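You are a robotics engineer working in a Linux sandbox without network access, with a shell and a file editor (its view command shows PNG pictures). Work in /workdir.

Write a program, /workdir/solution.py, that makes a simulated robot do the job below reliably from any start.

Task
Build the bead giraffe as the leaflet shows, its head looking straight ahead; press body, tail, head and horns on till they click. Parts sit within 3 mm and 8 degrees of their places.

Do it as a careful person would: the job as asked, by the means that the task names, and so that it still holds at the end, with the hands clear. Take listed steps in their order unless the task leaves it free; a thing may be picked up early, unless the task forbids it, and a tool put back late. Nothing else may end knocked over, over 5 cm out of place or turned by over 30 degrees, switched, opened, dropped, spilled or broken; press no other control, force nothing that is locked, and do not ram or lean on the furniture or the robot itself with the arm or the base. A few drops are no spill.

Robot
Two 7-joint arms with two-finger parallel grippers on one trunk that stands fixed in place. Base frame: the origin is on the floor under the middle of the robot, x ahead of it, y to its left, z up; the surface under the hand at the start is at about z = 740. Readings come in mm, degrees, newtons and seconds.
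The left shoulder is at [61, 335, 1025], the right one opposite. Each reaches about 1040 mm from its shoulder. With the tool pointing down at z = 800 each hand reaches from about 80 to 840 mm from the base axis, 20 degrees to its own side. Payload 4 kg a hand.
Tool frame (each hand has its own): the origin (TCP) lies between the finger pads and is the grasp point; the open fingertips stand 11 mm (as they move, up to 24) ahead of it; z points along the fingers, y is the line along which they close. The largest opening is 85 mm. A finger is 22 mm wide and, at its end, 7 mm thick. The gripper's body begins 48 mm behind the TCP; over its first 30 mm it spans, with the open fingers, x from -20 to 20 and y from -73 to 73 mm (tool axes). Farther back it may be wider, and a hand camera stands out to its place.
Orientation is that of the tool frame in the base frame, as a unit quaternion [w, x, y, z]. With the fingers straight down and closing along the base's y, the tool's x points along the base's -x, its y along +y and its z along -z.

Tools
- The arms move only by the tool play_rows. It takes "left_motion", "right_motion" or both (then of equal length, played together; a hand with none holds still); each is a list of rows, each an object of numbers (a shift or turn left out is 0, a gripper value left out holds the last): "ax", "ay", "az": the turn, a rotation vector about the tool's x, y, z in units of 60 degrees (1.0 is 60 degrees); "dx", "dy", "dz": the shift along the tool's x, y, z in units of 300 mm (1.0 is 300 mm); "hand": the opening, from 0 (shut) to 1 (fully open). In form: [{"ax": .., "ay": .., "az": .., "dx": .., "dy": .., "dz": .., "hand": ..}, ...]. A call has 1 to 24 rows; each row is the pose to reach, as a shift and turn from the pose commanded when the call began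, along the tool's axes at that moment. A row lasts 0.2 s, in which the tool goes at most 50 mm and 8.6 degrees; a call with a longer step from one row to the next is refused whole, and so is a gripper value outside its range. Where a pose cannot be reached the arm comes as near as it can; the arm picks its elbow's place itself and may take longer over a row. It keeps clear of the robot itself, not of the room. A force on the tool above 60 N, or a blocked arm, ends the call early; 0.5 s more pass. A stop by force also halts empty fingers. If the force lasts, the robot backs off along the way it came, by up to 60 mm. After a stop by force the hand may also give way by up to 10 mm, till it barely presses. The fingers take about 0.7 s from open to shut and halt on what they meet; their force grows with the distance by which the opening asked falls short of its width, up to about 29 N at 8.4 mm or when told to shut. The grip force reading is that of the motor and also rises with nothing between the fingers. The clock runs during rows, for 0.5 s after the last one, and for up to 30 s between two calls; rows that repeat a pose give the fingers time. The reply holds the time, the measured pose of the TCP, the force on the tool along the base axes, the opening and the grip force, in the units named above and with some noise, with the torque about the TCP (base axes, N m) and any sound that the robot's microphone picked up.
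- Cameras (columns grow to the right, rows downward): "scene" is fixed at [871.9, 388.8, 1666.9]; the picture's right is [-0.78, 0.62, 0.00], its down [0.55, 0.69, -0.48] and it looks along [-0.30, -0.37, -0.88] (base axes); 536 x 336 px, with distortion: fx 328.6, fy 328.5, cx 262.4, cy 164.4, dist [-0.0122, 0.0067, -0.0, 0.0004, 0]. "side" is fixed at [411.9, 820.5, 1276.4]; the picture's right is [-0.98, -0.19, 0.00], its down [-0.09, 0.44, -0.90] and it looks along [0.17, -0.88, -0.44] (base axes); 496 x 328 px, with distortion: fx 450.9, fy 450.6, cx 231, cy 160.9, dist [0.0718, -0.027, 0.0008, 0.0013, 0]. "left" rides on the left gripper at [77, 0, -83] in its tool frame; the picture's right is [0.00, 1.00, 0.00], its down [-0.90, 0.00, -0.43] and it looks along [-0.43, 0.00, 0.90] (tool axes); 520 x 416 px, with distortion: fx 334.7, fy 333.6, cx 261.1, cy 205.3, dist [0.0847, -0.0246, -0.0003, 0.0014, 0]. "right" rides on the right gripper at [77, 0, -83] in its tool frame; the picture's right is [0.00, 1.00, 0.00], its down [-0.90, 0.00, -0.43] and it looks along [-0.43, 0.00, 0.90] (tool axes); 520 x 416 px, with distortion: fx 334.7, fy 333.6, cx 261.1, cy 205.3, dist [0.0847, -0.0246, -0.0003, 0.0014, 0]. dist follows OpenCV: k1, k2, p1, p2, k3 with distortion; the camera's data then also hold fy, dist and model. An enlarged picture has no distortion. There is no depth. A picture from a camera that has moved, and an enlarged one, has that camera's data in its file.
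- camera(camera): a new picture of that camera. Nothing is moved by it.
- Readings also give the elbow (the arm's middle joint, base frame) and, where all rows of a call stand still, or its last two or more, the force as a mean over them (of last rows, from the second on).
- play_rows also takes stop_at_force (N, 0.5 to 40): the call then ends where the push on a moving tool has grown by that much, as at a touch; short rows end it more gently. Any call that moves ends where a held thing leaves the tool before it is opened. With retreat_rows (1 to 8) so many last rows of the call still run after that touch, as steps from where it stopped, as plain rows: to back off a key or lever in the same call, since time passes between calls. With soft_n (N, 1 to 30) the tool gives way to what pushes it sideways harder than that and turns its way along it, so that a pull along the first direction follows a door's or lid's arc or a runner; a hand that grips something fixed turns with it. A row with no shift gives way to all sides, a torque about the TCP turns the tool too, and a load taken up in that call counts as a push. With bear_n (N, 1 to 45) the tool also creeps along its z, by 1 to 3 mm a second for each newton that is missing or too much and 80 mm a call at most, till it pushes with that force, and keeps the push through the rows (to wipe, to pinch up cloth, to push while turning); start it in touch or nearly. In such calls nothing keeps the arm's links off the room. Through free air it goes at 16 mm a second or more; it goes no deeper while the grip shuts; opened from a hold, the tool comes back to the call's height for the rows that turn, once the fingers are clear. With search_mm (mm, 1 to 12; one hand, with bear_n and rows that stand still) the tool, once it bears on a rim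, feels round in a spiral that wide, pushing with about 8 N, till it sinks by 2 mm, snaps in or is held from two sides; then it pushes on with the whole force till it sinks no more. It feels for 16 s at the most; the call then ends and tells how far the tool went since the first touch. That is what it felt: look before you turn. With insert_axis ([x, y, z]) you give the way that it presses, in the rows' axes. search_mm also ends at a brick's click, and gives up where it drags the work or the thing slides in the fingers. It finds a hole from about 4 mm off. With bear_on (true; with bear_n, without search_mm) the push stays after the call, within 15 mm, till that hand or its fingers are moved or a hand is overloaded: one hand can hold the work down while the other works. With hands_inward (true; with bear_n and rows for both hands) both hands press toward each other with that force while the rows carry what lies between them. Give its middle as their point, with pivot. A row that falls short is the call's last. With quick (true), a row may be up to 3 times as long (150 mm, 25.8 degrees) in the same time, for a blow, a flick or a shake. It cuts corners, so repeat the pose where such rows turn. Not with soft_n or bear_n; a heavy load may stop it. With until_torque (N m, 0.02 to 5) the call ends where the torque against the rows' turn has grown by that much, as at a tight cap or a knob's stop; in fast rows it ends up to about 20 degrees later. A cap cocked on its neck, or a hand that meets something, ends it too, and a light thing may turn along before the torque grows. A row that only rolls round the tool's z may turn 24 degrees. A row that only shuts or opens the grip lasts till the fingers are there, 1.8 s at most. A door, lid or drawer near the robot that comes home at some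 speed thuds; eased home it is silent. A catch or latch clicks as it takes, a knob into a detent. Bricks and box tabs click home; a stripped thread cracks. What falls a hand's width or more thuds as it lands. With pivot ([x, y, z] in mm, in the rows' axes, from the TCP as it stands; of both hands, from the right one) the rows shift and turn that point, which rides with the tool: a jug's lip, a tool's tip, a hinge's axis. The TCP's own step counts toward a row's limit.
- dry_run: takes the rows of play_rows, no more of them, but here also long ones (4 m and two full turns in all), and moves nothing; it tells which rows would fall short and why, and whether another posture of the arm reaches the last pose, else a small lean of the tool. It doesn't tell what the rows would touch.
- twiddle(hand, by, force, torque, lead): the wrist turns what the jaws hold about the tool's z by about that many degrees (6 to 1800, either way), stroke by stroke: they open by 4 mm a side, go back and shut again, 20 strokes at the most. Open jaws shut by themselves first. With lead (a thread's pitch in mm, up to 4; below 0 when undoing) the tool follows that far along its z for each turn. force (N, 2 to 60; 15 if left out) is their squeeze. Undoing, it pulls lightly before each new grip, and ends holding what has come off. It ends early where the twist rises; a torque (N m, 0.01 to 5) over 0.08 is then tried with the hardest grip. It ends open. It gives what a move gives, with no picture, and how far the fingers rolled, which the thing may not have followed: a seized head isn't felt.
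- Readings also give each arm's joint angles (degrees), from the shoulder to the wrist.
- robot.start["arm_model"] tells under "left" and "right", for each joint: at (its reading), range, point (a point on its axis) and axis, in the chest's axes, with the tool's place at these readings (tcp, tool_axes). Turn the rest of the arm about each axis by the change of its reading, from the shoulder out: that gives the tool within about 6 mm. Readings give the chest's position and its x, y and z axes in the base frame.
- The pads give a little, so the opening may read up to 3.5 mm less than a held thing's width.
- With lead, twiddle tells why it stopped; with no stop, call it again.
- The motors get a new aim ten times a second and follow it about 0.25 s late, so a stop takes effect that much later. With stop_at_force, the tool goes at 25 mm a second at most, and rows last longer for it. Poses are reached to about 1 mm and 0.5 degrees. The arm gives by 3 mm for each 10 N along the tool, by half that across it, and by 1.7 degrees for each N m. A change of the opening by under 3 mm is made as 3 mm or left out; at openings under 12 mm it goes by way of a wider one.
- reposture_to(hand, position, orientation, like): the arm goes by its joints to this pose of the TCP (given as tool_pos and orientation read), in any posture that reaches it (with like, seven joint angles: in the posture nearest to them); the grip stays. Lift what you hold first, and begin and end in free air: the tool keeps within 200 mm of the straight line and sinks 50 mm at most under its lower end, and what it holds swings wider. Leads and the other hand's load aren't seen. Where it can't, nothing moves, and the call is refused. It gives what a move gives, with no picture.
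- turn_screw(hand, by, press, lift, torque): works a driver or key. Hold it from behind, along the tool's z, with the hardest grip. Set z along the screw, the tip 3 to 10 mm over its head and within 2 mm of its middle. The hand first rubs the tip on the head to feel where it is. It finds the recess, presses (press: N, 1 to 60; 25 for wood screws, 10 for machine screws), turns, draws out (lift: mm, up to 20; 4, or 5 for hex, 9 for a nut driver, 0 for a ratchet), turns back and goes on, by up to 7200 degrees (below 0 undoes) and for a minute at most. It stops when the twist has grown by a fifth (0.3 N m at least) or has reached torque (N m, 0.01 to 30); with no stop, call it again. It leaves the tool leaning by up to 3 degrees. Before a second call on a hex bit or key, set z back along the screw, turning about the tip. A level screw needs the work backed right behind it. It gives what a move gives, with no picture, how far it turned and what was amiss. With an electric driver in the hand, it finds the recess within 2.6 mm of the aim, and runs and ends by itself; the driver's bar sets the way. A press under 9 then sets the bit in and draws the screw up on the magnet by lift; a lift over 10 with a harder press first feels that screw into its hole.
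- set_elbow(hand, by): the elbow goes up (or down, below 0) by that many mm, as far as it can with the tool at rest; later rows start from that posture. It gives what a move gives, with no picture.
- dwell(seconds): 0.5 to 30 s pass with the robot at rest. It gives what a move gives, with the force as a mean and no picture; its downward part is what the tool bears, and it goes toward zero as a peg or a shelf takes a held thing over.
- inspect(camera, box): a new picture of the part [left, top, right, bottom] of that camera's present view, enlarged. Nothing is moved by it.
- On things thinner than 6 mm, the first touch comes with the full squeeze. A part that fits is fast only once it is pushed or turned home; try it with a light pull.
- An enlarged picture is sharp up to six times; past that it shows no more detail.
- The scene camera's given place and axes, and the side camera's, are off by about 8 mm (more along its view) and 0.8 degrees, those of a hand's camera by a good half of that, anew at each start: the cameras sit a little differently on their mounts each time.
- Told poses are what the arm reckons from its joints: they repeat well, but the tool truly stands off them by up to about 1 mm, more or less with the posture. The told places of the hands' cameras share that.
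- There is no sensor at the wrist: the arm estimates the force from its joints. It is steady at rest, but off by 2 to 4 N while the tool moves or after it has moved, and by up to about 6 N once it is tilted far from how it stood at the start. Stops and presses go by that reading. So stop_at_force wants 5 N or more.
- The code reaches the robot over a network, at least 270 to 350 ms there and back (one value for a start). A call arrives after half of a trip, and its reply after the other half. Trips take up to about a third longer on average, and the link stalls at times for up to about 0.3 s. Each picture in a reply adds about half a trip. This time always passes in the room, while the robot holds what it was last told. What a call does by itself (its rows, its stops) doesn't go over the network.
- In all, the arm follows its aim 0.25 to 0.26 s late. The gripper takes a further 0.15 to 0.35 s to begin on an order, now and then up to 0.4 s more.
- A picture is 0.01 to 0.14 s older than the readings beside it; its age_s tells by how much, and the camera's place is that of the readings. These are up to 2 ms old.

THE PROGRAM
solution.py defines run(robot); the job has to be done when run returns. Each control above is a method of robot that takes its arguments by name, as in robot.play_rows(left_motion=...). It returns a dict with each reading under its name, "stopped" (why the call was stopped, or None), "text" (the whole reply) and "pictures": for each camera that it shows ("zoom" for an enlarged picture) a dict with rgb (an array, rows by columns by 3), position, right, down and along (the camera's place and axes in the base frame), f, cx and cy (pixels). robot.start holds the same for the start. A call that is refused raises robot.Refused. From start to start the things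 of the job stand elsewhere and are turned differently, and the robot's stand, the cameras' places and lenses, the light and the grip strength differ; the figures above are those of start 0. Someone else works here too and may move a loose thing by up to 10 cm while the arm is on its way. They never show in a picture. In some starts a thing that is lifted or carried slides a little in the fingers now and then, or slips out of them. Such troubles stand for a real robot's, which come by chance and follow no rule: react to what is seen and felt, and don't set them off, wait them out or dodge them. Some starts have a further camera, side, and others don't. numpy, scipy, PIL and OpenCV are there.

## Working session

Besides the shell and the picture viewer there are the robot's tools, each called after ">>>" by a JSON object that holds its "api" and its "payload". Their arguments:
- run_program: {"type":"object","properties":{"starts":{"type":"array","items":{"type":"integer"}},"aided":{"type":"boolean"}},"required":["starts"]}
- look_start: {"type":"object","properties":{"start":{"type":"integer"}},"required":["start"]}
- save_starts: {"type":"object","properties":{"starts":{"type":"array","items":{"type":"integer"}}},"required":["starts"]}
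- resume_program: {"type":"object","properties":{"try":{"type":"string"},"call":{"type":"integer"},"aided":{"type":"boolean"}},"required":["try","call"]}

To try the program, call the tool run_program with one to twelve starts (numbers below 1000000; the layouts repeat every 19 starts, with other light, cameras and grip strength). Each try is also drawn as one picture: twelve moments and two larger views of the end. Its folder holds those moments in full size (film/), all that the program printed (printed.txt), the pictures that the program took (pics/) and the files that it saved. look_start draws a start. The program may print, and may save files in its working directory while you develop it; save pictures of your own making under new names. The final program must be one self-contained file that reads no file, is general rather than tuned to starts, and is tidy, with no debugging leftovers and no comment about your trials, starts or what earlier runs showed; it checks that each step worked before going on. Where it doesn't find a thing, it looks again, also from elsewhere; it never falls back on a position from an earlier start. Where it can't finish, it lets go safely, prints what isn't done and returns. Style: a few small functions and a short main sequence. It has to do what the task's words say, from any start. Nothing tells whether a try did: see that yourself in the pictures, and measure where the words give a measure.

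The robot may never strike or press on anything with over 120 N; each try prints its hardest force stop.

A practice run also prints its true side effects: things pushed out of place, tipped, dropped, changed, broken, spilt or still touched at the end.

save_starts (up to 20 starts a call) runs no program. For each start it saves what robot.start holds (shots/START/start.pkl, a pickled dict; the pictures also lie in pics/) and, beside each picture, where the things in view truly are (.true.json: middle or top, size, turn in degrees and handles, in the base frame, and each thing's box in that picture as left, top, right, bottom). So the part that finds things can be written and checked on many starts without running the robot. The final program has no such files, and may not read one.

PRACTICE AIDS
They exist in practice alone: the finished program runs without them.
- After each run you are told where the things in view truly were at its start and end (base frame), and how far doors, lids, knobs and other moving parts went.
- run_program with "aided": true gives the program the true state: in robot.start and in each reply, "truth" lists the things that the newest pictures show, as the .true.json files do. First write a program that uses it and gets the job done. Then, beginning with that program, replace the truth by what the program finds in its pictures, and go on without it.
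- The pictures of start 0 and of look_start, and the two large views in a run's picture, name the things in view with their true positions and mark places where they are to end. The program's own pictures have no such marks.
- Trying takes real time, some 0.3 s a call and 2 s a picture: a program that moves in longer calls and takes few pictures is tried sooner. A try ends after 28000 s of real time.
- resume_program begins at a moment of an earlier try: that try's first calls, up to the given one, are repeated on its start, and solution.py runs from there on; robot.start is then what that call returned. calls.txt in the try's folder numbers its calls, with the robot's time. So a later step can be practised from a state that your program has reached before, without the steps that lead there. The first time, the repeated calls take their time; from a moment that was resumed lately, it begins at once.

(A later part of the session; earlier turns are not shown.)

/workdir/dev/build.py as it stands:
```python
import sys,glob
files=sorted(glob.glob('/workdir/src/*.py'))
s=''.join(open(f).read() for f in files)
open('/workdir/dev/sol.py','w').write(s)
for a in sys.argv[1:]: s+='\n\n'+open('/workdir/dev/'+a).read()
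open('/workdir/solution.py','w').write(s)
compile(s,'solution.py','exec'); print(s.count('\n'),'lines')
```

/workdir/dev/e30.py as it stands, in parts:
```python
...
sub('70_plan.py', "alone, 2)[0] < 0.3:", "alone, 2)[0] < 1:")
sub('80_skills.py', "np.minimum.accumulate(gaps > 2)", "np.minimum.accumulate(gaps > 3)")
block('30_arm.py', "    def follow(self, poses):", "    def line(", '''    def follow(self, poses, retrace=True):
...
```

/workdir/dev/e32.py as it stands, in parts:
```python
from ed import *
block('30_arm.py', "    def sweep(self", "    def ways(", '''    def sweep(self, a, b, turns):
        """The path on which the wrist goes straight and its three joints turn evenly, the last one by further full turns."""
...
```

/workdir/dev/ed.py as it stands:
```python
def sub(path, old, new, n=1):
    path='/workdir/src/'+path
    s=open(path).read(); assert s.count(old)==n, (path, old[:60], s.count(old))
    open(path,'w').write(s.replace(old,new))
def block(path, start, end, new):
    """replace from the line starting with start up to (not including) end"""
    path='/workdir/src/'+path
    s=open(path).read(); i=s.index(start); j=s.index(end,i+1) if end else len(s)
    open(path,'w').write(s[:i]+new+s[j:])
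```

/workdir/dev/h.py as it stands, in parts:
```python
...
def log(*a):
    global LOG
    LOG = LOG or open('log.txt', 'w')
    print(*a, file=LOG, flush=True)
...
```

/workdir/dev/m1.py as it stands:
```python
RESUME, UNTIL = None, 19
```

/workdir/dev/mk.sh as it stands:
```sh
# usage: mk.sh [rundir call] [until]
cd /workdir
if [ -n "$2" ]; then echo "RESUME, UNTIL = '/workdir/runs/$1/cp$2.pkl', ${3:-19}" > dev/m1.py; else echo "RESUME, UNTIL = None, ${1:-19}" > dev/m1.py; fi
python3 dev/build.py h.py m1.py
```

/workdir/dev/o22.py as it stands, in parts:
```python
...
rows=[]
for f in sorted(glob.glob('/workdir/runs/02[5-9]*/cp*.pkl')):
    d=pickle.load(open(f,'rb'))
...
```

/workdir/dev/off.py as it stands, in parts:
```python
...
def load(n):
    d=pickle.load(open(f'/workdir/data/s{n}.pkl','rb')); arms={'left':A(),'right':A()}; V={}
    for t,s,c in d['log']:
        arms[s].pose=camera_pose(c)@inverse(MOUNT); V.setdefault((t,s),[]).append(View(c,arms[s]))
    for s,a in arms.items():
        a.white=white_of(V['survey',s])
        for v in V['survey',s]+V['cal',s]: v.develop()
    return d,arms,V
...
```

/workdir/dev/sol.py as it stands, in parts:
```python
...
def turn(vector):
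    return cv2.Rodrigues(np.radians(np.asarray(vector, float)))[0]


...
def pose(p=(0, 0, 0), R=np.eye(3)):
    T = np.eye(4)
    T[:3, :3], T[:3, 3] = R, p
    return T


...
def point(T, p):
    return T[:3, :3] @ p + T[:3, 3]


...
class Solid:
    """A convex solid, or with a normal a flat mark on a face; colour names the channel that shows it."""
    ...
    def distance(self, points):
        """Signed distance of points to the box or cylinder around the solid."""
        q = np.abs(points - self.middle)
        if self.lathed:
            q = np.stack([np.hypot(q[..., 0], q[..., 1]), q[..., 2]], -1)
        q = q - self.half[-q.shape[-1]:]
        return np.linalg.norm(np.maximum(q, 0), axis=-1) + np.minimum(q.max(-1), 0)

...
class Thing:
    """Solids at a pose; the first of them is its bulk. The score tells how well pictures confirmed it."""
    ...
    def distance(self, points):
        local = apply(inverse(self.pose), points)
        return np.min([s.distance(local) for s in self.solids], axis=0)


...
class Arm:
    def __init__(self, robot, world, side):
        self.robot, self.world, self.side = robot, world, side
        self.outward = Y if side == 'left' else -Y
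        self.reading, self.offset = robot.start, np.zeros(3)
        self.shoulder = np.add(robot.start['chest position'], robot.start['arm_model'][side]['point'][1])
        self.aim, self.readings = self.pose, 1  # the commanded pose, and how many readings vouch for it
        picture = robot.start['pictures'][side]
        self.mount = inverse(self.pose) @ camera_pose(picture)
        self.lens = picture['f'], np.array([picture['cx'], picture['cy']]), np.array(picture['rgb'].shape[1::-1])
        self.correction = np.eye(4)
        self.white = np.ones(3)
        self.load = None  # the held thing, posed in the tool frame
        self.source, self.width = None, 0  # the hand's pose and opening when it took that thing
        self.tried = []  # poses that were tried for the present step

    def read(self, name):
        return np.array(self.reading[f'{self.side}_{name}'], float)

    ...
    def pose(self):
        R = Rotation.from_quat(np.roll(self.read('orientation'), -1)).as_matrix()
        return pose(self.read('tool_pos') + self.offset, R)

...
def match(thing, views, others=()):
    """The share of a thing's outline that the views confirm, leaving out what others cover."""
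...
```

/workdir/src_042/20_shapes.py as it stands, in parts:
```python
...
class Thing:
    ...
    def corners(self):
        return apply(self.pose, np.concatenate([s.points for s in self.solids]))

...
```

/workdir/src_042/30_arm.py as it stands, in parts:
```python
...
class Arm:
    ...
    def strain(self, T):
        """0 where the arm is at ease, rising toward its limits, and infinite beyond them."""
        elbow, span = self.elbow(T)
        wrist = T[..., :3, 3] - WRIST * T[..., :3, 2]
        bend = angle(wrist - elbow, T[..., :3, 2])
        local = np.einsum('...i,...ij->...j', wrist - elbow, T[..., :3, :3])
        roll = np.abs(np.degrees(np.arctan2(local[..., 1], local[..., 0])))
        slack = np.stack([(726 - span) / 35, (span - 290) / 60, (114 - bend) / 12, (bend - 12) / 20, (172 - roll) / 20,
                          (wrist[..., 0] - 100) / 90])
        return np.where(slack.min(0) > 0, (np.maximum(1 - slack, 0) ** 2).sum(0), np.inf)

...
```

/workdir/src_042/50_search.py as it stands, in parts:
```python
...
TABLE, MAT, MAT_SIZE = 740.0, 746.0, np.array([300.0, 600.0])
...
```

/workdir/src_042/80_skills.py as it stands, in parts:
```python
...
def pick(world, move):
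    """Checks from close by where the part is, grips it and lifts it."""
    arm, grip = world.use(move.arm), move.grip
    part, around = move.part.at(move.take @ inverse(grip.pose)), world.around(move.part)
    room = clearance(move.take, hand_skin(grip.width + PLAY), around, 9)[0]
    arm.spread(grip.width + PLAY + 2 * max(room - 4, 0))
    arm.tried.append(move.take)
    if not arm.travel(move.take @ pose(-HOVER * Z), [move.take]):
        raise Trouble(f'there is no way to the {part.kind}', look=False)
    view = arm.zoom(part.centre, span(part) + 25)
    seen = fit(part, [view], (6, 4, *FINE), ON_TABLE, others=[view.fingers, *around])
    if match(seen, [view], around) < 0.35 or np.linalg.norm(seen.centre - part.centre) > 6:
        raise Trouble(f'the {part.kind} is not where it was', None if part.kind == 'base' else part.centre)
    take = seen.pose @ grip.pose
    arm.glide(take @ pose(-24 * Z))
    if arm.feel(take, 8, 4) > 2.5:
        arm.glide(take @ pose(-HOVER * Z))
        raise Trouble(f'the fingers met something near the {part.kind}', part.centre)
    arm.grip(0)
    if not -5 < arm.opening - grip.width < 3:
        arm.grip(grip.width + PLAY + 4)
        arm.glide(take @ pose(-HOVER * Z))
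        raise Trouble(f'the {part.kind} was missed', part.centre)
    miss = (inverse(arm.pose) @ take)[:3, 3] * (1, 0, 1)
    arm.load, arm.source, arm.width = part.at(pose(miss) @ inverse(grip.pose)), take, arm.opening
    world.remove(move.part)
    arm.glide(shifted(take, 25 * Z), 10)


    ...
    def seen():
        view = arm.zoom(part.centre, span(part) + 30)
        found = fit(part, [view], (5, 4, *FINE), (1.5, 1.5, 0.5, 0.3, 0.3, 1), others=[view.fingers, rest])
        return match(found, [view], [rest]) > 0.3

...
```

View /workdir/v/a.png

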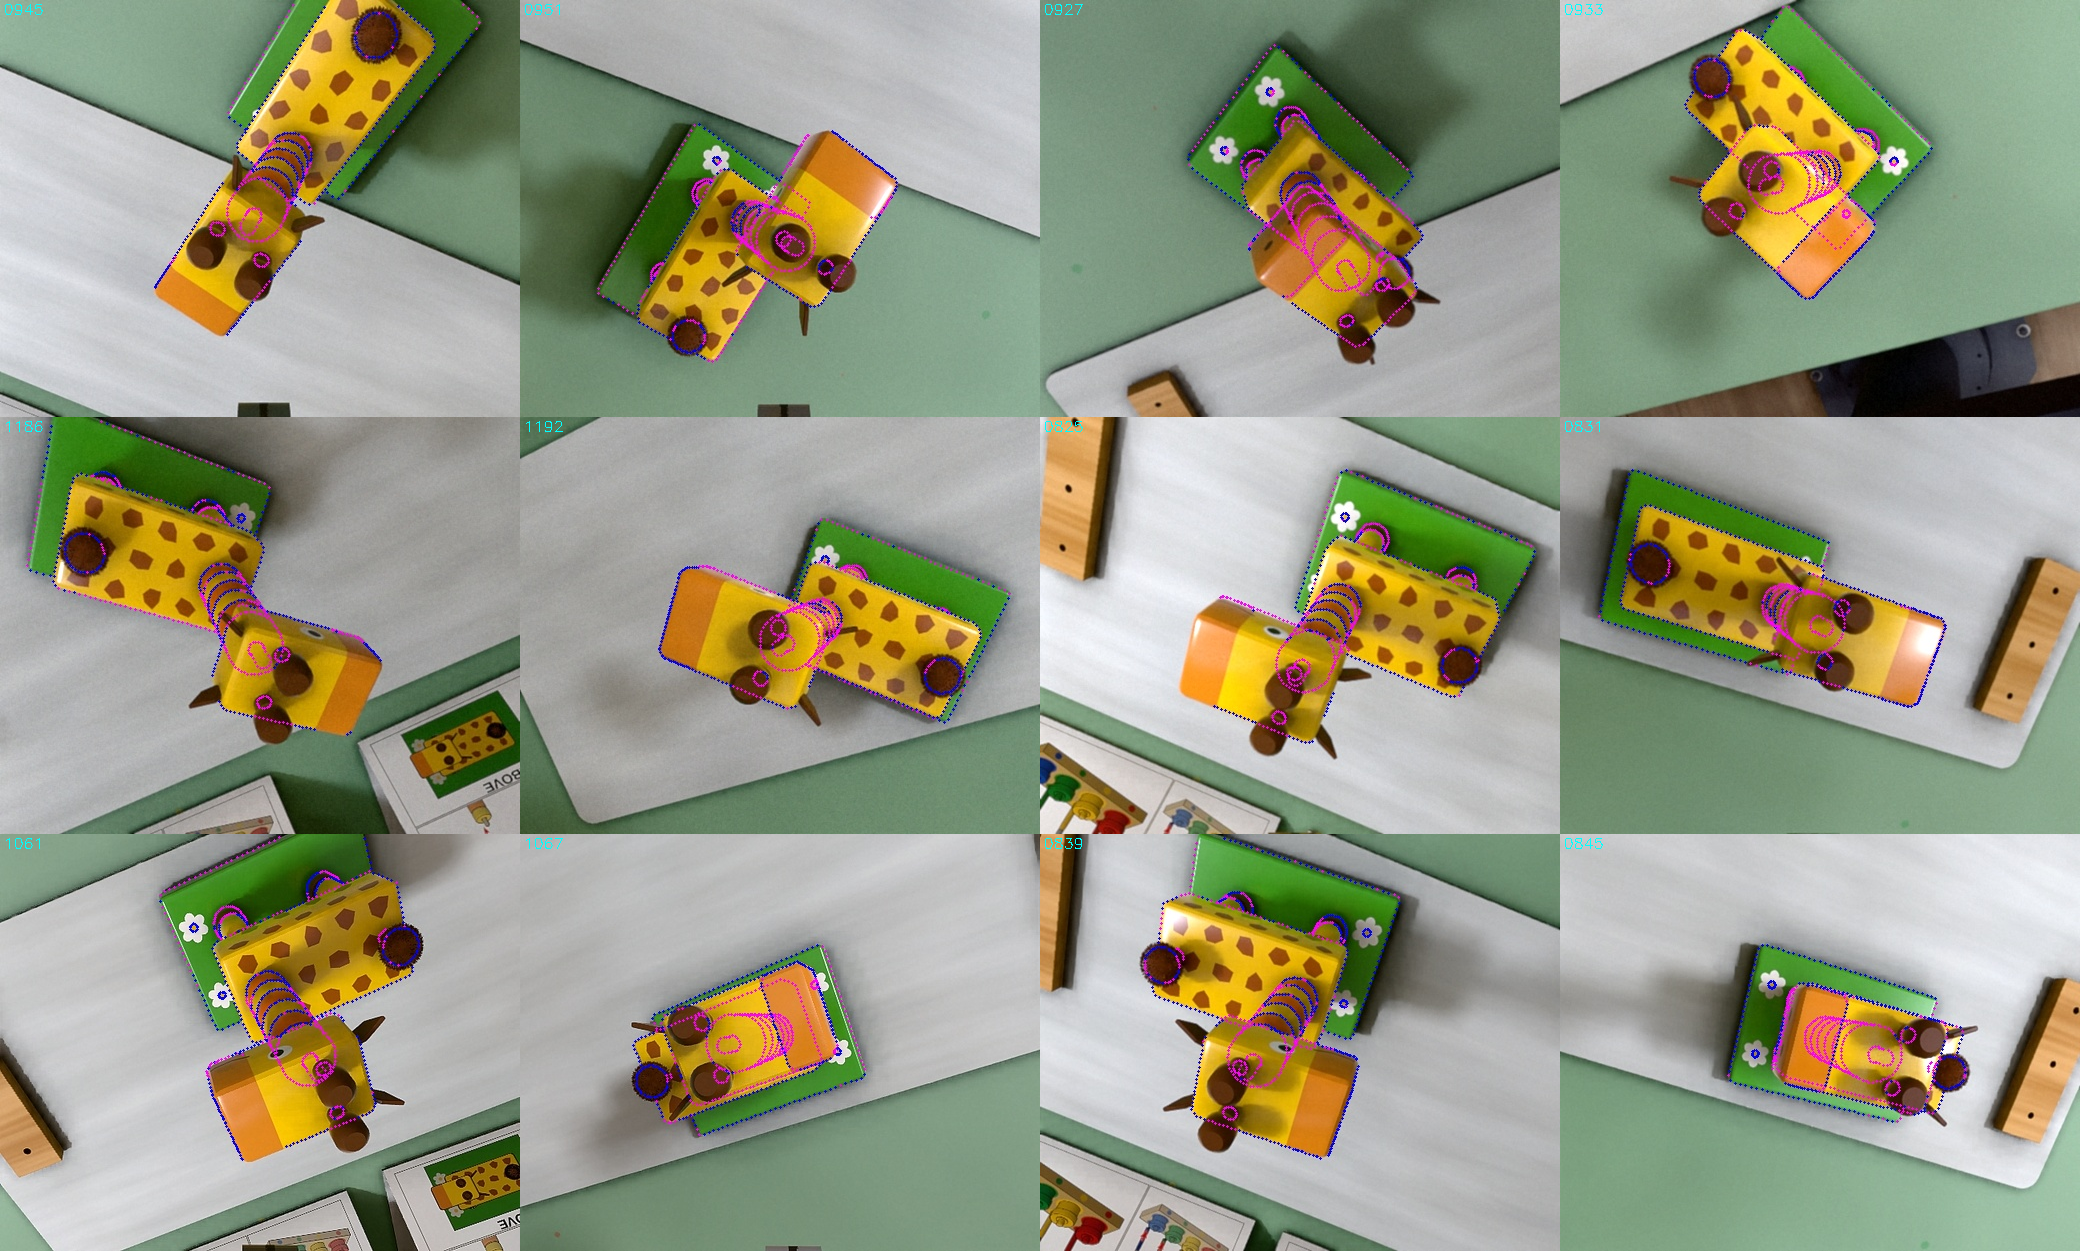

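```bash
cd /workdir; grep -v "^  fit fitted" runs/042_start53/log.txt | grep -E -B14 -A10 "leant|leaned" | cut -c1-420
```

```text
596 t1108 shift>pick>travel l 20 [717.3  90.7 962.9] F [-0.4 -1.  -0.4] o 23.8 J10,60,-44,31,38,89,6 
597 t1110 shift>pick>travel l 6 [751.7  76.6 840.3] F [1.8 0.3 0.6] o 23.8 J12,71,-40,29,38,79,8 
598 inspect pick>zoom>zoom 
  fit pick body[667.5 101.9 774.9] y51.8 t93.3 s0.47 moved [ 3.4 -1.3 -0. ] [ 0.  -0.  -0.5] match 0.56
599 t1113 shift>pick>glide l 6 [757.2  73.3 809.5] F [ 0.1 -1.3  0. ] o 23.8 J12,74,-40,28,38,77,8 
600 t1116 shift>pick>feel l 9 [759.9  71.9 786. ] F [-0.6 -0.9 -0.8] o 23.8 J12,76,-39,28,38,76,8 
601 t1118 shift>pick>grip l 3 [759.8  71.8 785.9] F [-0.5 -1.1 -0.6] o 5.5 J12,76,-39,28,38,76,9 
602 t1120 shift>pick>glide l 7 [760.5  71.  811.6] F [-0.5 -1.5 -4.1] o 5.5 J13,75,-39,25,38,78,10 
604 t1125 shift>set_down>travel l 20 [460.   99.9 867.2] F [ 0.7  0.6 -4.2] o 5.5 J-26,81,-74,77,19,78,56 
605 t1130 shift>set_down>travel l 18 [477.6 186.  874.2] F [ 2.3  1.8 -2. ] o 5.5 J-52,113,-84,81,9,75,102 
606 t1132 shift>set_down>feel l 7 [477.9 186.4 861.2] F [ 1.8  0.5 -2.9] o 5.5 J-52,112,-80,80,7,76,106 
607 t1135 shift>set_down>feel l 13 [477.1 186.6 853. ] F [ 3.   0.  -1.4] o 5.5 J-51,113,-80,79,7,76,107 stopped in row 11 (left hand): the force on the tool changed by as much as was asked; the commanded pose now lies on the row's line, as far along as the tool got
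608 t1136 shift>set_down>glide l 2 [477.1 186.6 853. ] F [ 3.   0.  -1.3] o 5.5 J-51,113,-80,79,7,76,107 
609 t1138 set_down>let_go>grip l 3 [477.1 186.6 852.9] F [ 3.  -0.1 -1.2] o 16.0 J-51,113,-80,79,7,76,107 
610 t1140 shift>set_down>glide l 8 [488.  228.3 847.6] F [ 3.1  0.9 -1.4] o 16.0 J-53,112,-80,73,6,84,107 the left forearm leant on something, up to 18 N|stopped in row 7 (left hand): the arm was blocked; the commanded pose is now the measured one
TROUBLE the left arm was stopped: stopped in row 7 (left hand): the arm was blocked; the commanded pose is now the measured one
612 t1146 orbit>visit>travel l 20 [315.8 285.2 843.1] F [ 0.6 -1.5 -2.5] o 16.0 J-52,62,-81,119,42,67,93 the left forearm leant on something, up to 5 N
613 t1148 orbit>visit>travel l 9 [432.6 248.2 960.8] F [ 1.6 -0.8 -0.9] o 16.0 J-52,40,-99,123,61,60,96 
614 inspect orbit>zoom>zoom 
616 t1153 orbit>visit>travel l 15 [422.9 271.5 958.1] F [ 0.7 -1.1 -1.2] o 16.0 J-42,36,-79,107,38,70,61 
617 inspect orbit>zoom>zoom 
619 t1159 orbit>visit>travel l 20 [470.2 225.9 967.9] F [ 0.   0.2 -0.7] o 16.0 J-15,26,-42,96,19,66,-40 
620 t1160 orbit>visit>travel l 2 [471.4 225.4 968.2] F [-0.5  0.  -0.8] o 16.0 J-15,26,-42,96,19,65,-42 
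621 inspect orbit>zoom>zoom 
623 t1165 orbit>visit>travel l 15 [361.9 248.7 931.8] F [ 0.4 -1.6  0.7] o 16.0 J-18,2,-34,132,3,32,-88 
624 inspect orbit>zoom>zoom 
CLOSER [486.6 228.8 847.6] 260 out ['head[562.8 240.9 760. ] y-164.4 t0.0 s0.54', 'body[440.1 180.4 758. ] y-14.9 t0.0 s0.47'] in ['head[562.9 239.6 760. ] y-165.7 t0.0 s0.51', 'body[438.3 162.2 758. ] y-0.4 t0.0 s0.74']
```

```bash
cd /workdir/dev; cat > el.py <<'E'
import sys,re,glob,pickle
sys.argv=sys.argv[:]
exec(open('sol.py').read())
np.set_printoptions(precision=0,suppress=True,linewidth=200)
def joints(start,side,angles):
    model,T=start['arm_model'][side],pose(start['chest position']); P=[]
    for p,axis,by in zip(np.array(model['point']),np.array(model['axis']),np.subtract(angles,model['at'])):
        T=T@pose(p,turn(by*axis))@pose(-p); P.append(point(T,p))
    return np.array(P)
for d in sorted(sum((glob.glob(f'../runs/{r}_*') for r in sys.argv[1:]),[])):
    cps=glob.glob(d+'/cp*.pkl')
    start=pickle.load(open(cps[0],'rb'))['start']
    rows=[]
    for l in open(d+'/log.txt'):
        m=re.match(r'(\d+) t\d+ (\S+) ([lr]) \d+ \[(.*?)\].* J(\S+)',l)
        if m:
            side='left' if m[3]=='l' else 'right'
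            q=np.array(m[5].split(','),float); P=joints(start,side,q)
            rows.append((P[3][2],m[1],m[2],side,np.array(m[4].split(),float),q,P))
    rows.sort(key=lambda r:r[0])
    print(d,'n<1000:',sum(r[0]<1000 for r in rows))
    for r in rows[:1]: print('   ',r[1:4],r[4],r[5],'elbow',r[6][3],'wrist',r[6][5])
E
cd ..; python3 dev/build.py >/dev/null; cd dev; python3 el.py 039 041 042; cd ..; bash dev/mk.sh
```

```text
../runs/039_start37 n<1000: 17
    ('782', 'mount>engage>feel', 'right') [ 594.  -93. 1014.] [ -41.  100. -100.   85.   18.   49.   79.] elbow [ 365. -612.  958.] wrist [ 595. -405. 1013.]
../runs/039_start38 n<1000: 0
    ('430', 'shift>set_down>feel', 'left') [594. 175. 809.] [-25.  88. -77.  53.  30.  87.  99.] elbow [ 437.  517. 1046.] wrist [ 714.  374. 1002.]
../runs/039_start39 n<1000: 0
    ('799', 'mount>engage>feel', 'right') [ 417. -168. 1006.] [-46.  83. -75.  89. -10.  79. 105.] elbow [ 342. -637. 1082.] wrist [ 572. -435. 1008.]
../runs/039_start40 n<1000: 32
    ('424', 'shift>set_down>feel', 'left') [559. 220. 777.] [-54. 108. -87.  83.  37.  60.  85.] elbow [287. 662. 901.] wrist [559. 506. 880.]
../runs/039_start41 n<1000: 30
    ('520', 'mount>engage>feel', 'right') [471. -17. 891.] [-26. 110. -94.  74.  19.  73.  92.] elbow [ 412. -515.  887.] wrist [ 626. -284.  883.]
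../runs/039_start42 n<1000: 0
    ('220', 'mount>pick>feel', 'left') [576.  36. 773.] [  2.  75. -71.  71.  69.  78. 106.] elbow [ 465.  325. 1140.] wrist [ 577.   38. 1078.]
../runs/041_start43 n<1000: 16
    ('500', 'engage>approach>travel', 'right') [420.  27. 921.] [ -10.  116. -118.   67.   35.   89.   78.] elbow [ 432. -410.  845.] wrist [ 646. -192.  919.]
../runs/041_start44 n<1000: 7
    ('280', 'shift>set_down>feel', 'left') [529.  55. 762.] [-23. 100. -85.  66.  36.  74.  91.] elbow [438. 503. 958.] wrist [663. 287. 918.]
../runs/041_start45 n<1000: 0
    ('673', 'mount>pick>feel', 'right') [791. -81. 774.] [  7.  76. -53.  45.  68.  63. 129.] elbow [ 465. -288. 1132.] wrist [ 688.  -78. 1061.]
../runs/041_start46 n<1000: 11
    ('445', 'shift>set_down>feel', 'left') [559. 180. 777.] [-51. 111. -91.  86.  44.  58.  78.] elbow [299. 644. 880.] wrist [558. 466. 883.]
../runs/041_start47 n<1000: 21
    ('411', 'shift>set_down>feel', 'left') [587. 344. 806.] [-67. 115. -87.  73.  19.  66. 101.] elbow [199. 688. 853.] wrist [507. 643. 806.]
../runs/041_start48 n<1000: 31
    ('542', 'slide_on>engage>feel', 'right') [588.  14. 892.] [ -16.  111. -108.   53.   27.   77.   89.] elbow [ 436. -452.  880.] wrist [ 700. -281.  890.]
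../runs/042_start49 n<1000: 19
    ('866', 'slide_on>engage>feel', 'right') [ 458.    4. 1007.] [ -24.  101. -101.   81.   17.   66.   80.] elbow [ 433. -510.  951.] wrist [ 612. -258. 1006.]
../runs/042_start50 n<1000: 15
    ('489', 'shift>set_down>feel', 'right') [ 443. -408.  841.] [-88. 113. -75.  86.   8.  75. 109.] elbow [  64. -720.  866.] wrist [ 368. -701.  789.]
../runs/042_start51 n<1000: 7
    ('1153', 'slide_on>engage>feel', 'right') [ 588.   86. 1020.] [-12.  96. -99.  57.  12.  64.  85.] elbow [ 467. -430.  987.] wrist [ 693. -212. 1017.]
../runs/042_start52 n<1000: 0
    ('739', 'slide_on>engage>feel', 'right') [ 551. -145. 1014.] [-40.  83. -72.  74. -17.  75. 105.] elbow [ 373. -606. 1082.] wrist [ 633. -446. 1006.]
../runs/042_start53 n<1000: 6
    ('607', 'shift>set_down>feel', 'left') [477. 187. 853.] [-51. 113. -80.  79.   7.  76. 107.] elbow [297. 640. 866.] wrist [557. 476. 800.]
../runs/042_start54 n<1000: 24
    ('485', 'mount>slide_on>feel', 'right') [ 534. -122.  884.] [-49. 115. -94.  90.  27.  54.  86.] elbow [ 303. -628.  853.] wrist [ 547. -431.  878.]
1958 lines
```

```bash
cd /workdir; for s in 50 53; do echo "=== $s"; grep -E "body|TROUBLE|CHECKPOINT" runs/042_start$s/log.txt | grep -v "^  fit fitted" | cut -c1-260 | sed -E 's/(CLOSER).*out \[.*(body[^'"'"']*).*in \[.*(body[^'"'"']*).*/\1 out \2 in \3/' | head -42; done; cat dev/o12.py dev/all.sh
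```

```text
=== 50
    body[ 726.1 -267.7  773. ] y69.5 t90.0 s0.60
CHECKPOINT 155 looked
CHECKPOINT 185 0 prepared
CHECKPOINT 215 1 hoof
CHECKPOINT 245 2 hoof
CHECKPOINT 272 3 hoof
CHECKPOINT 297 4 hoof
CHECKPOINT 327 5 leg
CHECKPOINT 379 6 leg
CHECKPOINT 411 7 leg
CHECKPOINT 440 8 leg
  plan_shift cpu1 r c4.7 w6 tip[33.  -6.8 92.3] lean10/100 b38 body[ 726.1 -267.7  773. ] y69.5 t90.0 s0.60
  plan_shift cpu1 r c4.7 w6 tip[33.  -6.8 92.3] lean10/100 b38 body[ 726.1 -267.7  773. ] y69.5 t90.0 s0.60
  plan_shift cpu1 r c4.7 w6 tip[33.  -6.8 92.3] lean10/100 b38 body[ 726.1 -267.7  773. ] y69.5 t90.0 s0.60
  fit pick body[ 726.  -266.9  773. ] y69.5 t90.0 s0.60 moved [-0.1  0.8  0. ] [-0.   0.  -0.1] match 0.52
  plan_mount cpu0 r c0.1 w54 tip[-12.3   0.   12.5] lean20/20 b55 body[ 480.2 -400.6  758. ] y165.0 t0.0 s0.60
  fit pick body[ 480.8 -393.1  758. ] y174.1 t0.0 s0.60 moved [0.6 7.5 0. ] [-0.   0.   9.1] match 0.38
TROUBLE the body is not where it was
CLOSER out body[ 480.2 -400.6  758. ] y165.0 t0.0 s0.60 in body[ 480.9 -390.7  7
  plan_mount cpu0 r c0.3 w54 tip[-19.5   0.   11.1] lean10/10 b49 body[ 480.9 -390.7  758. ] y178.9 t0.0 s0.77
  fit pick body[ 480.4 -390.5  758. ] y179.0 t0.0 s0.77 moved [-0.5  0.1  0. ] [-0.   0.   0.1] match 0.83
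LOAD body 531 mouth [ 0.3 -0.4 -0. ] turn [0.  0.1 0.1] m 0.79
depth body (0, 0) 8.2 8.2
  fit seen body[424.  -77.  839.7] y-151.1 t0.1 s0.00 moved [-0.8  0.3  0.2] [-0.1  0.1  0.1] match 0.67
CHECKPOINT 555 9 body
CHECKPOINT 608 10 tail
CHECKPOINT 638 11 orange
CHECKPOINT 664 12 yellow
CHECKPOINT 693 13 orange
CHECKPOINT 718 14 yellow
CHECKPOINT 750 15 orange
CHECKPOINT 783 16 yellow
CHECKPOINT 817 17 head
CHECKPOINT 880 18 horn
CHECKPOINT 923 19 horn
=== 53
CLOSER out body[685.1  86.7 773. ] y24.8 t90.0 s0.46 in body[684.7  87.3 773. ] y24.6 t90.0 s0.59
    body[684.7  87.3 773. ] y24.6 t90.0 s0.59
CHECKPOINT 184 looked
CHECKPOINT 184 0 prepared
CHECKPOINT 211 1 hoof
CHECKPOINT 239 2 hoof
CHECKPOINT 268 3 hoof
CHECKPOINT 295 4 hoof
CHECKPOINT 326 5 leg
CHECKPOINT 356 6 leg
CHECKPOINT 382 7 leg
CHECKPOINT 422 8 leg
  plan_shift cpu1 l c6.4 w6 tip[ 33.   -8.9 105.5] lean10/100 b34 body[684.7  87.3 773. ] y24.6 t90.0 s0.59
  plan_shift cpu2 l c0.7 w36 tip[-10.  -8.  18.] lean0/0 b82 body[684.7  87.3 773. ] y24.6 t90.0 s0.59
  fit pick body[679.6  91.5 773. ] y27.2 t90.0 s0.59 moved [-5.1  4.2  0. ] [0.  0.  2.6] match 0.05
TROUBLE the body is not where it was
CLOSER [684.7  87.3 773. ] 260 out ['body[684.7  87.3 773. ] y24.6 t90.0 s0.59'] in ['leg[560.1  17.9 788.5] y-2.9 t0.0 s0.41']
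    body[664.2 103.2 774.9] y52.3 t93.3 s0.47
CHECKPOINT 589 looked
  plan_shift cpu1 l c5.4 w6 tip[ 33.   -7.9 111.4] lean7/100 b34 body[664.2 103.2 774.9] y52.3 t93.3 s0.47
  fit pick body[667.5 101.9 774.9] y51.8 t93.3 s0.47 moved [ 3.4 -1.3 -0. ] [ 0.  -0.  -0.5] match 0.56
TROUBLE the left arm was stopped: stopped in row 7 (left hand): the arm was blocked; the commanded pose is now the measured one
CLOSER out body[440.1 180.4 758. ] y-14.9 t0.0 s0.47 in body[438.3 162.2 758. ] y-0.4 t0.0 s0.74
  plan_mount cpu0 l c0.3 w54 tip[-19.5   0.   11.1] lean10/10 b50 body[438.3 162.2 758. ] y-0.4 t0.0 s0.74
  fit pick body[438.6 161.7 758. ] y-0.5 t0.0 s0.74 moved [ 0.2 -0.5 -0. ] [-0.   0.  -0.1] match 0.87
LOAD body 644 mouth [-0.9  0.4  0. ] turn [0.  1.1 0. ] m 0.66
depth body (0, 0) 8.6 8.6
  fit seen body[578.1  -1.3 845.5] y-89.0 t0.1 s0.00 moved [ 0.7 -0.5 -0. ] [-0.1 -0.  -0.1] match 0.68
CHECKPOINT 670 9 body
CHECKPOINT 727 10 tail
CHECKPOINT 753 11 orange
CHECKPOINT 782 12 yellow
CHECKPOINT 812 13 orange
CHECKPOINT 838 14 yellow
CHECKPOINT 883 15 orange
CHECKPOINT 924 16 yellow
CHECKPOINT 958 17 head
CHECKPOINT 1016 18 horn
CHECKPOINT 1057 19 horn
from off import *
class FakeRobot:
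    def __init__(s,start): s.start=start
def real_world(n):
    d=pickle.load(open(f'/workdir/data/s{n}.pkl','rb')); w=World(FakeRobot(d['start']))
    w.furniture,w.giraffe,w.loose=pickle.load(open(f'/workdir/data/w{n}.pkl','rb')); return w
def desc(m):
    if not m or not m.arm: return 'NONE'
    G=m.grip.pose; mid=point(G,[0,0,fingertip(m.grip.width)])
    return f"{m.arm.side[0]} c{m.cost:.1f} w{m.grip.width:.0f} lean{angle(m.take[:3,2],-Z):.0f}/{angle(m.put[:3,2],-Z):.0f} b{angle(point(G,m.arm.mount[:3,3]),Z):.0f}"
if __name__=='__main__':
  for n in map(int,sys.argv[1:]):
    w=real_world(n); out=[]; t0=time.time(); V=len(sys.argv)==2
    if not firm(w):
        m=plan_shift(w,w.giraffe); out.append('base '+desc(m))
        if m: g=w.giraffe.at(m.put@inverse(m.grip.pose)); out[-1]+=f' by {np.linalg.norm(g.centre-w.giraffe.centre):.0f} {angle(g.pose[:3,0],w.giraffe.pose[:3,0]):.0f}'; w.giraffe=g
    import sol; sol.log=print
    def fake_shift(world,m):
        out.append(f'SHIFT {m.part.kind} {desc(m)}'); world.remove(m.part); world.add(m.part.at(m.put@inverse(m.grip.pose)))
    sol.shift=fake_shift
    for step in steps(w):
        t=time.time()
        try:
            m=next_move(w,step); w.remove(m.part)
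            if V or m.cost>3: out.append(f'{step.kind} {desc(m)} t{time.time()-t:.0f}')
        except Trouble as e: out.append('TROUBLE '+str(e))
        w.record(w.built+[step])
    print(n,'t%.0f'%(time.time()-t0),*out,sep='\n' if V else ' | ')
# usage: all.sh script.py
python3 $1 0 1 2 3 4 5 6 7 8 9 > /tmp/a.txt 2>&1 & python3 $1 10 11 12 13 14 15 16 17 18 > /tmp/b.txt 2>&1; wait; cat /tmp/a.txt /tmp/b.txt | tr -s ' ' | tr -d "'" | cut -c1-520
```

```bash
cd /workdir/dev; cat > el2.py <<'E'
import sys,re,glob,pickle
exec(open('sol.py').read())
np.set_printoptions(precision=0,suppress=True,linewidth=200)
def unpack(d):
    if d is None: return None
    t = Thing(d[0], d[1], d[3] and [Solid(*s) for s in d[3]]); t.score = d[2]; return t
def joints(start,side,angles):
    model,T=start['arm_model'][side],pose(start['chest position']); P=[]
    for p,axis,by in zip(np.array(model['point']),np.array(model['axis']),np.subtract(angles,model['at'])):
        T=T@pose(p,turn(by*axis))@pose(-p); P.append(point(T,p))
    return np.array(P)
for d in sorted(sum((glob.glob(f'../runs/{r}_*') for r in sys.argv[1:]),[])):
    cps={int(re.search(r'cp(\d+)',c)[1]):c for c in glob.glob(d+'/cp*.pkl')}
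    cur=None; rows=[]
    for l in open(d+'/log.txt'):
        m=re.match(r'(\d+) t\d+ (\S+) ([lr]) \d+ \[(.*?)\].* J(\S+)',l)
        if m:
            n=int(m[1]); k=max([c for c in cps if c<=n],default=min(cps))
            if k!=cur:
                cur=k; D=pickle.load(open(cps[k],'rb')); things=[unpack(t) for t in [D['giraffe']]+D['loose']+D['furniture'][2:]]
            side='left' if m[3]=='l' else 'right'
            q=np.array(m[5].split(','),float); P=joints(D['start'],side,q)
            pts=np.concatenate([np.linspace(P[1],P[3],12),np.linspace(P[3],P[5],16)])
            g=[(t.distance(pts).min()-50,t.kind,int(t.distance(pts).argmin())) for t in things]
            rows.append((min(g),m[1],m[2],side,np.array(m[4].split(),float),q,P))
    rows.sort(key=lambda r:r[0][0])
    for r in rows[:1]: print(d[8:],'gap %.0f %s %d'%r[0],r[1:4],r[4],r[5],'elbow',r[6][3],'wrist',r[6][5])
E
python3 el2.py 039 041 042 | tr -s ' '
```

```text
039_start37 gap 46 base 27 ('467', 'mount>pick>glide', 'right') [ 741. -299. 792.] [ 15. 59. -6. 74. 61. 51. -112.] elbow [ 409. -242. 1242.] wrist [ 620. -146. 1030.]
039_start38 gap 93 base 27 ('549', 'mount>pick>feel', 'right') [ 447. -128. 767.] [-11. 65. -69. 107. 70. 64. 93.] elbow [ 430. -412. 1208.] wrist [ 444. -126. 1077.]
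039_start39 gap 72 base 21 ('497', 'mount>pick>feel', 'right') [ 724. -324. 771.] [ 34. 67. 18. 82. 67. 45. -137.] elbow [ 385. -118. 1187.] wrist [ 565. -105. 930.]
039_start40 gap 75 base 27 ('744', 'shift>pick>feel', 'right') [ 814. -170. 770.] [ -7. 79. -68. 62. 98. 63. 111.] elbow [ 468. -389. 1111.] wrist [ 662. -151. 1043.]
039_start41 gap 64 block 27 ('553', 'mount>engage>feel', 'right') [470. -16. 883.] [-26. 110. -93. 73. 18. 73. 93.] elbow [ 412. -515. 887.] wrist [ 628. -287. 876.]
039_start42 gap 223 base 25 ('220', 'mount>pick>feel', 'left') [576. 36. 773.] [ 2. 75. -71. 71. 69. 78. 106.] elbow [ 465. 325. 1140.] wrist [ 577. 38. 1078.]
041_start43 gap 52 tail 13 ('500', 'engage>approach>travel', 'right') [420. 27. 921.] [ -10. 116. -118. 67. 35. 89. 78.] elbow [ 432. -410. 845.] wrist [ 646. -192. 919.]
041_start44 gap 20 base 27 ('548', 'mount>pick>travel', 'right') [ 616. -346. 803.] [ 11. 61. -20. 79. 66. 79. -143.] elbow [ 421. -266. 1231.] wrist [ 588. -119. 1008.]
041_start45 gap 91 base 26 ('673', 'mount>pick>feel', 'right') [791. -81. 774.] [ 7. 76. -53. 45. 68. 63. 129.] elbow [ 465. -288. 1132.] wrist [ 688. -78. 1061.]
041_start46 gap 34 base 27 ('539', 'mount>pick>travel', 'right') [ 653. -407. 804.] [ 4. 56. -18. 90. 79. 64. -138.] elbow [ 407. -311. 1262.] wrist [ 565. -197. 1016.]
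041_start47 gap 95 base 27 ('493', 'approach>visit>travel', 'right') [526. -85. 821.] [ 36. 59. -29. 82. 66. 85. -148.] elbow [ 354. -124. 1244.] wrist [ 404. 106. 1036.]
041_start48 gap 74 base 27 ('696', 'shift>pick>feel', 'left') [861. 159. 772.] [ 7. 68. -21. 54. 47. 33. -43.] elbow [ 447. 288. 1184.] wrist [ 693. 160. 1036.]
042_start49 gap 56 base 18 ('910', 'mount>pick>feel', 'left') [ 600. -105. 772.] [ 25. 81. -71. 36. 70. 86. 113.] elbow [ 440. 163. 1097.] wrist [ 600. -107. 1083.]
042_start50 gap 87 base 27 ('567', 'approach>visit>travel', 'right') [ 548. -222. 820.] [ -10. 64. -57. 136. 132. 86. -142.] elbow [ 429. -404. 1214.] wrist [ 310. -193. 1013.]
042_start51 gap 60 base 23 ('850', 'set_down>let_go>grip', 'left') [750. 31. 772.] [ 9. 77. -62. 51. 81. 69. 114.] elbow [ 465. 275. 1125.] wrist [ 645. 25. 1063.]
042_start52 gap 74 base 27 ('469', 'mount>pick>feel', 'right') [ 709. -348. 773.] [ 5. 54. -8. 106. 128. 38. -154.] elbow [ 399. -306. 1273.] wrist [ 499. -249. 980.]
042_start53 gap 109 base 27 ('684', 'approach>visit>travel', 'right') [ 612. -187. 794.] [ 6. 52. -26. 82. 41. 54. -104.] elbow [ 389. -302. 1286.] wrist [ 578. -139. 1095.]
042_start54 gap 83 tail 27 ('484', 'slide_on>engage>feel', 'right') [ 534. -122. 884.] [-48. 115. -94. 89. 27. 54. 86.] elbow [ 308. -624. 853.] wrist [ 552. -427. 876.]
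```

```bash
cd /workdir; python3 dev/build.py; cd dev; bash all.sh o12.py > /tmp/before.txt; cat > e.py <<'E'
from ed import *
sub('30_arm.py', "(wrist[..., 0] - 100) / 90])", "(wrist[..., 0] - 100) / 90, (wrist[..., 2] - TABLE - 95) / 50])")
sub('30_arm.py', '"""0 where the arm is at ease, rising toward its limits, and infinite beyond them."""', '"""0 where the arm is at ease, rising as it nears its limits, the trunk or the table, and infinite beyond."""')
E
python3 e.py; cd ..; python3 dev/build.py; cd dev;  bash all.sh o12.py > /tmp/after.txt; diff /tmp/before.txt /tmp/after.txt >/dev/null; python3 - <<'E'
import re
for a,b in zip(open('/tmp/before.txt'),open('/tmp/after.txt')):
    f=lambda s:re.sub(r' t\d+','',s).strip()
    if f(a)!=f(b): print('-',f(a)); print('+',f(b))
    else: print('=',f(a)[:3], 'TROUBLE' in a)
E
cd ..; bash dev/mk.sh
```

```text
1805 lines
1805 lines
- 0 | | SHIFT body l c2.1 w6 lean40/50 b66 | SHIFT orange l c0.7 w24 lean12/10 b26 | SHIFT block r c0.2 w40 lean0/0 b36
+ 0 | | SHIFT body l c2.1 w6 lean40/50 b13 | SHIFT orange l c0.7 w24 lean12/10 b26 | SHIFT block r c0.2 w40 lean0/0 b36
- 1 | | base r c0.9 w44 lean4/0 b16 by 37 4 | SHIFT body r c1.8 w6 lean40/50 b66
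+ 1 | | base r c0.9 w34 lean4/0 b37 by 37 4 | SHIFT body r c1.8 w6 lean40/50 b66
= 2 | False
= 3 | False
= 4 | False
- 5 | | base l c0.5 w34 lean4/0 b37 by 18 0 | SHIFT body r c1.8 w6 lean30/60 b19 | SHIFT head r c0.6 w35 lean5/0 b33 | SHIFT horn r c1.8 w32 lean1/0 b87
+ 5 | | base l c0.5 w44 lean4/0 b17 by 18 0 | SHIFT body r c1.8 w6 lean30/60 b19 | SHIFT head r c0.6 w35 lean5/0 b36 | SHIFT horn r c1.8 w32 lean1/0 b87
= 6 | True
= 7 | False
- 8 | | SHIFT hoof r c2.2 w21 lean30/60 b22 | SHIFT leg l c2.8 w18 lean25/70 b29 | SHIFT body l c2.2 w6 lean60/30 b50 | SHIFT yellow r c0.5 w24 lean16/10 b25 | TROUBLE no horn is in sight
+ 8 | | SHIFT hoof r c2.2 w21 lean30/60 b22 | SHIFT leg l c2.8 w18 lean25/70 b29 | SHIFT body l c2.2 w6 lean60/30 b50 | SHIFT yellow r c0.5 w24 lean16/10 b44 | TROUBLE no horn is in sight
- 9 | | SHIFT body l c2.9 w6 lean0/90 b38
+ 9 | | SHIFT body l c4.8 w6 lean0/90 b32
= 10  True
- 11 | | base l c1.4 w44 lean17/20 b52 by 69 4 | SHIFT hoof r c2.3 w21 lean30/60 b22 | SHIFT body r c2.1 w6 lean50/40 b58 | tail r c3.2 w20 lean39/40 b71 | SHIFT orange l c0.5 w24 lean18/10 b25
+ 11 | | base l c1.4 w44 lean17/20 b52 by 69 4 | SHIFT hoof r c2.3 w21 lean30/60 b22 | SHIFT body r c2.1 w6 lean50/40 b58 | tail r c3.2 w20 lean39/40 b71 | SHIFT orange l c0.5 w24 lean18/10 b44
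- 12 | | base r c1.5 w34 lean3/0 b17 by 67 9 | SHIFT block r c0.9 w40 lean0/0 b36 | SHIFT head r c1.1 w35 lean10/10 b26 | SHIFT body r c4.1 w6 lean10/100 b39
+ 12 | | base r c1.5 w34 lean3/0 b17 by 67 9 | SHIFT body r c0.7 w36 lean0/0 b82 | SHIFT body r c3.2 w6 lean10/80 b32
= 13  False
= 14  True
= 15  False
- 16 | | SHIFT hoof r c0.5 w21 lean19/10 b46 | SHIFT leg l c2.8 w18 lean22/80 b34 | SHIFT orange l c0.7 w24 lean16/10 b44 | SHIFT horn r c2.4 w12 lean1/0 b49
+ 16 | | SHIFT hoof r c0.5 w21 lean19/10 b27 | SHIFT leg l c3.5 w18 lean22/80 b34 | SHIFT orange l c0.7 w24 lean16/10 b25 | SHIFT horn r c2.4 w12 lean1/0 b49
- 17 | | SHIFT hoof l c0.7 w21 lean14/10 b45 | TROUBLE no leg is in sight | SHIFT head r c1.2 w35 lean10/10 b42 | SHIFT body r c4.0 w6 lean40/50 b13 | SHIFT orange l c2.0 w24 lean40/50 b12 | horn r c3.2 w12 lean1/90 b48
+ 17 | | SHIFT hoof l c0.7 w21 lean14/10 b26 | TROUBLE no leg is in sight | SHIFT head r c1.2 w35 lean10/10 b42 | SHIFT body r c4.0 w6 lean40/50 b61 | SHIFT orange l c2.0 w24 lean40/50 b12 | horn r c3.2 w12 lean1/90 b48
= 18  True
1958 lines
```

```bash
cd /workdir/dev; cat > e.py <<'E'
from ed import *
sub('80_skills.py', "np.linalg.norm(seen.centre - part.centre) > 6:", "np.linalg.norm(seen.corners() - part.corners(), axis=1).max() > 7:")
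E
python3 e.py; cd ..; bash dev/mk.sh; grep -h "fit pick" runs/04[12]_*/log.txt | sed -E 's/.*fit pick ([a-z]+).*moved \[(.*)\] \[(.*)\] match (.*)/\1 \2 \3 \4/' | awk '{d=sqrt($2*$2+$3*$3); y=($7<0?-$7:$7); if(d>2.5||y>3) print $1,d,y,$8}'
```

```text
1958 lines
horn 3.83275 0.5 0.79
leg 0.707107 3.5 0.77
yellow 1.00499 5 0.89
body 3.39559 5.5 0.39
leg 0.412311 4. 0.86
leg 6.30714 11.9 0.69
yellow 0.1 3.1 0.92
horn 2.90689 0.2 0.84
orange 1.81108 4.2 0.73
horn 6.0208 8.8 0.63
leg 1.84391 3.6 0.85
body 7.52396 9.1 0.38
hoof 3.13847 0.2 0.88
yellow 3.7108 1. 0.76
head 4.60109 0.9 0.63
horn 3.40588 1.5 0.74
horn 3.33017 0. 0.75
leg 0.316228 6.4 0.81
body 3.79473 0.7 0.52
body 6.60681 2.6 0.05
body 3.64005 0.5 0.56
orange 0.781025 6.2 0.73
hoof 0.412311 4.1 0.82
orange 0.943398 5.6 0.74
```

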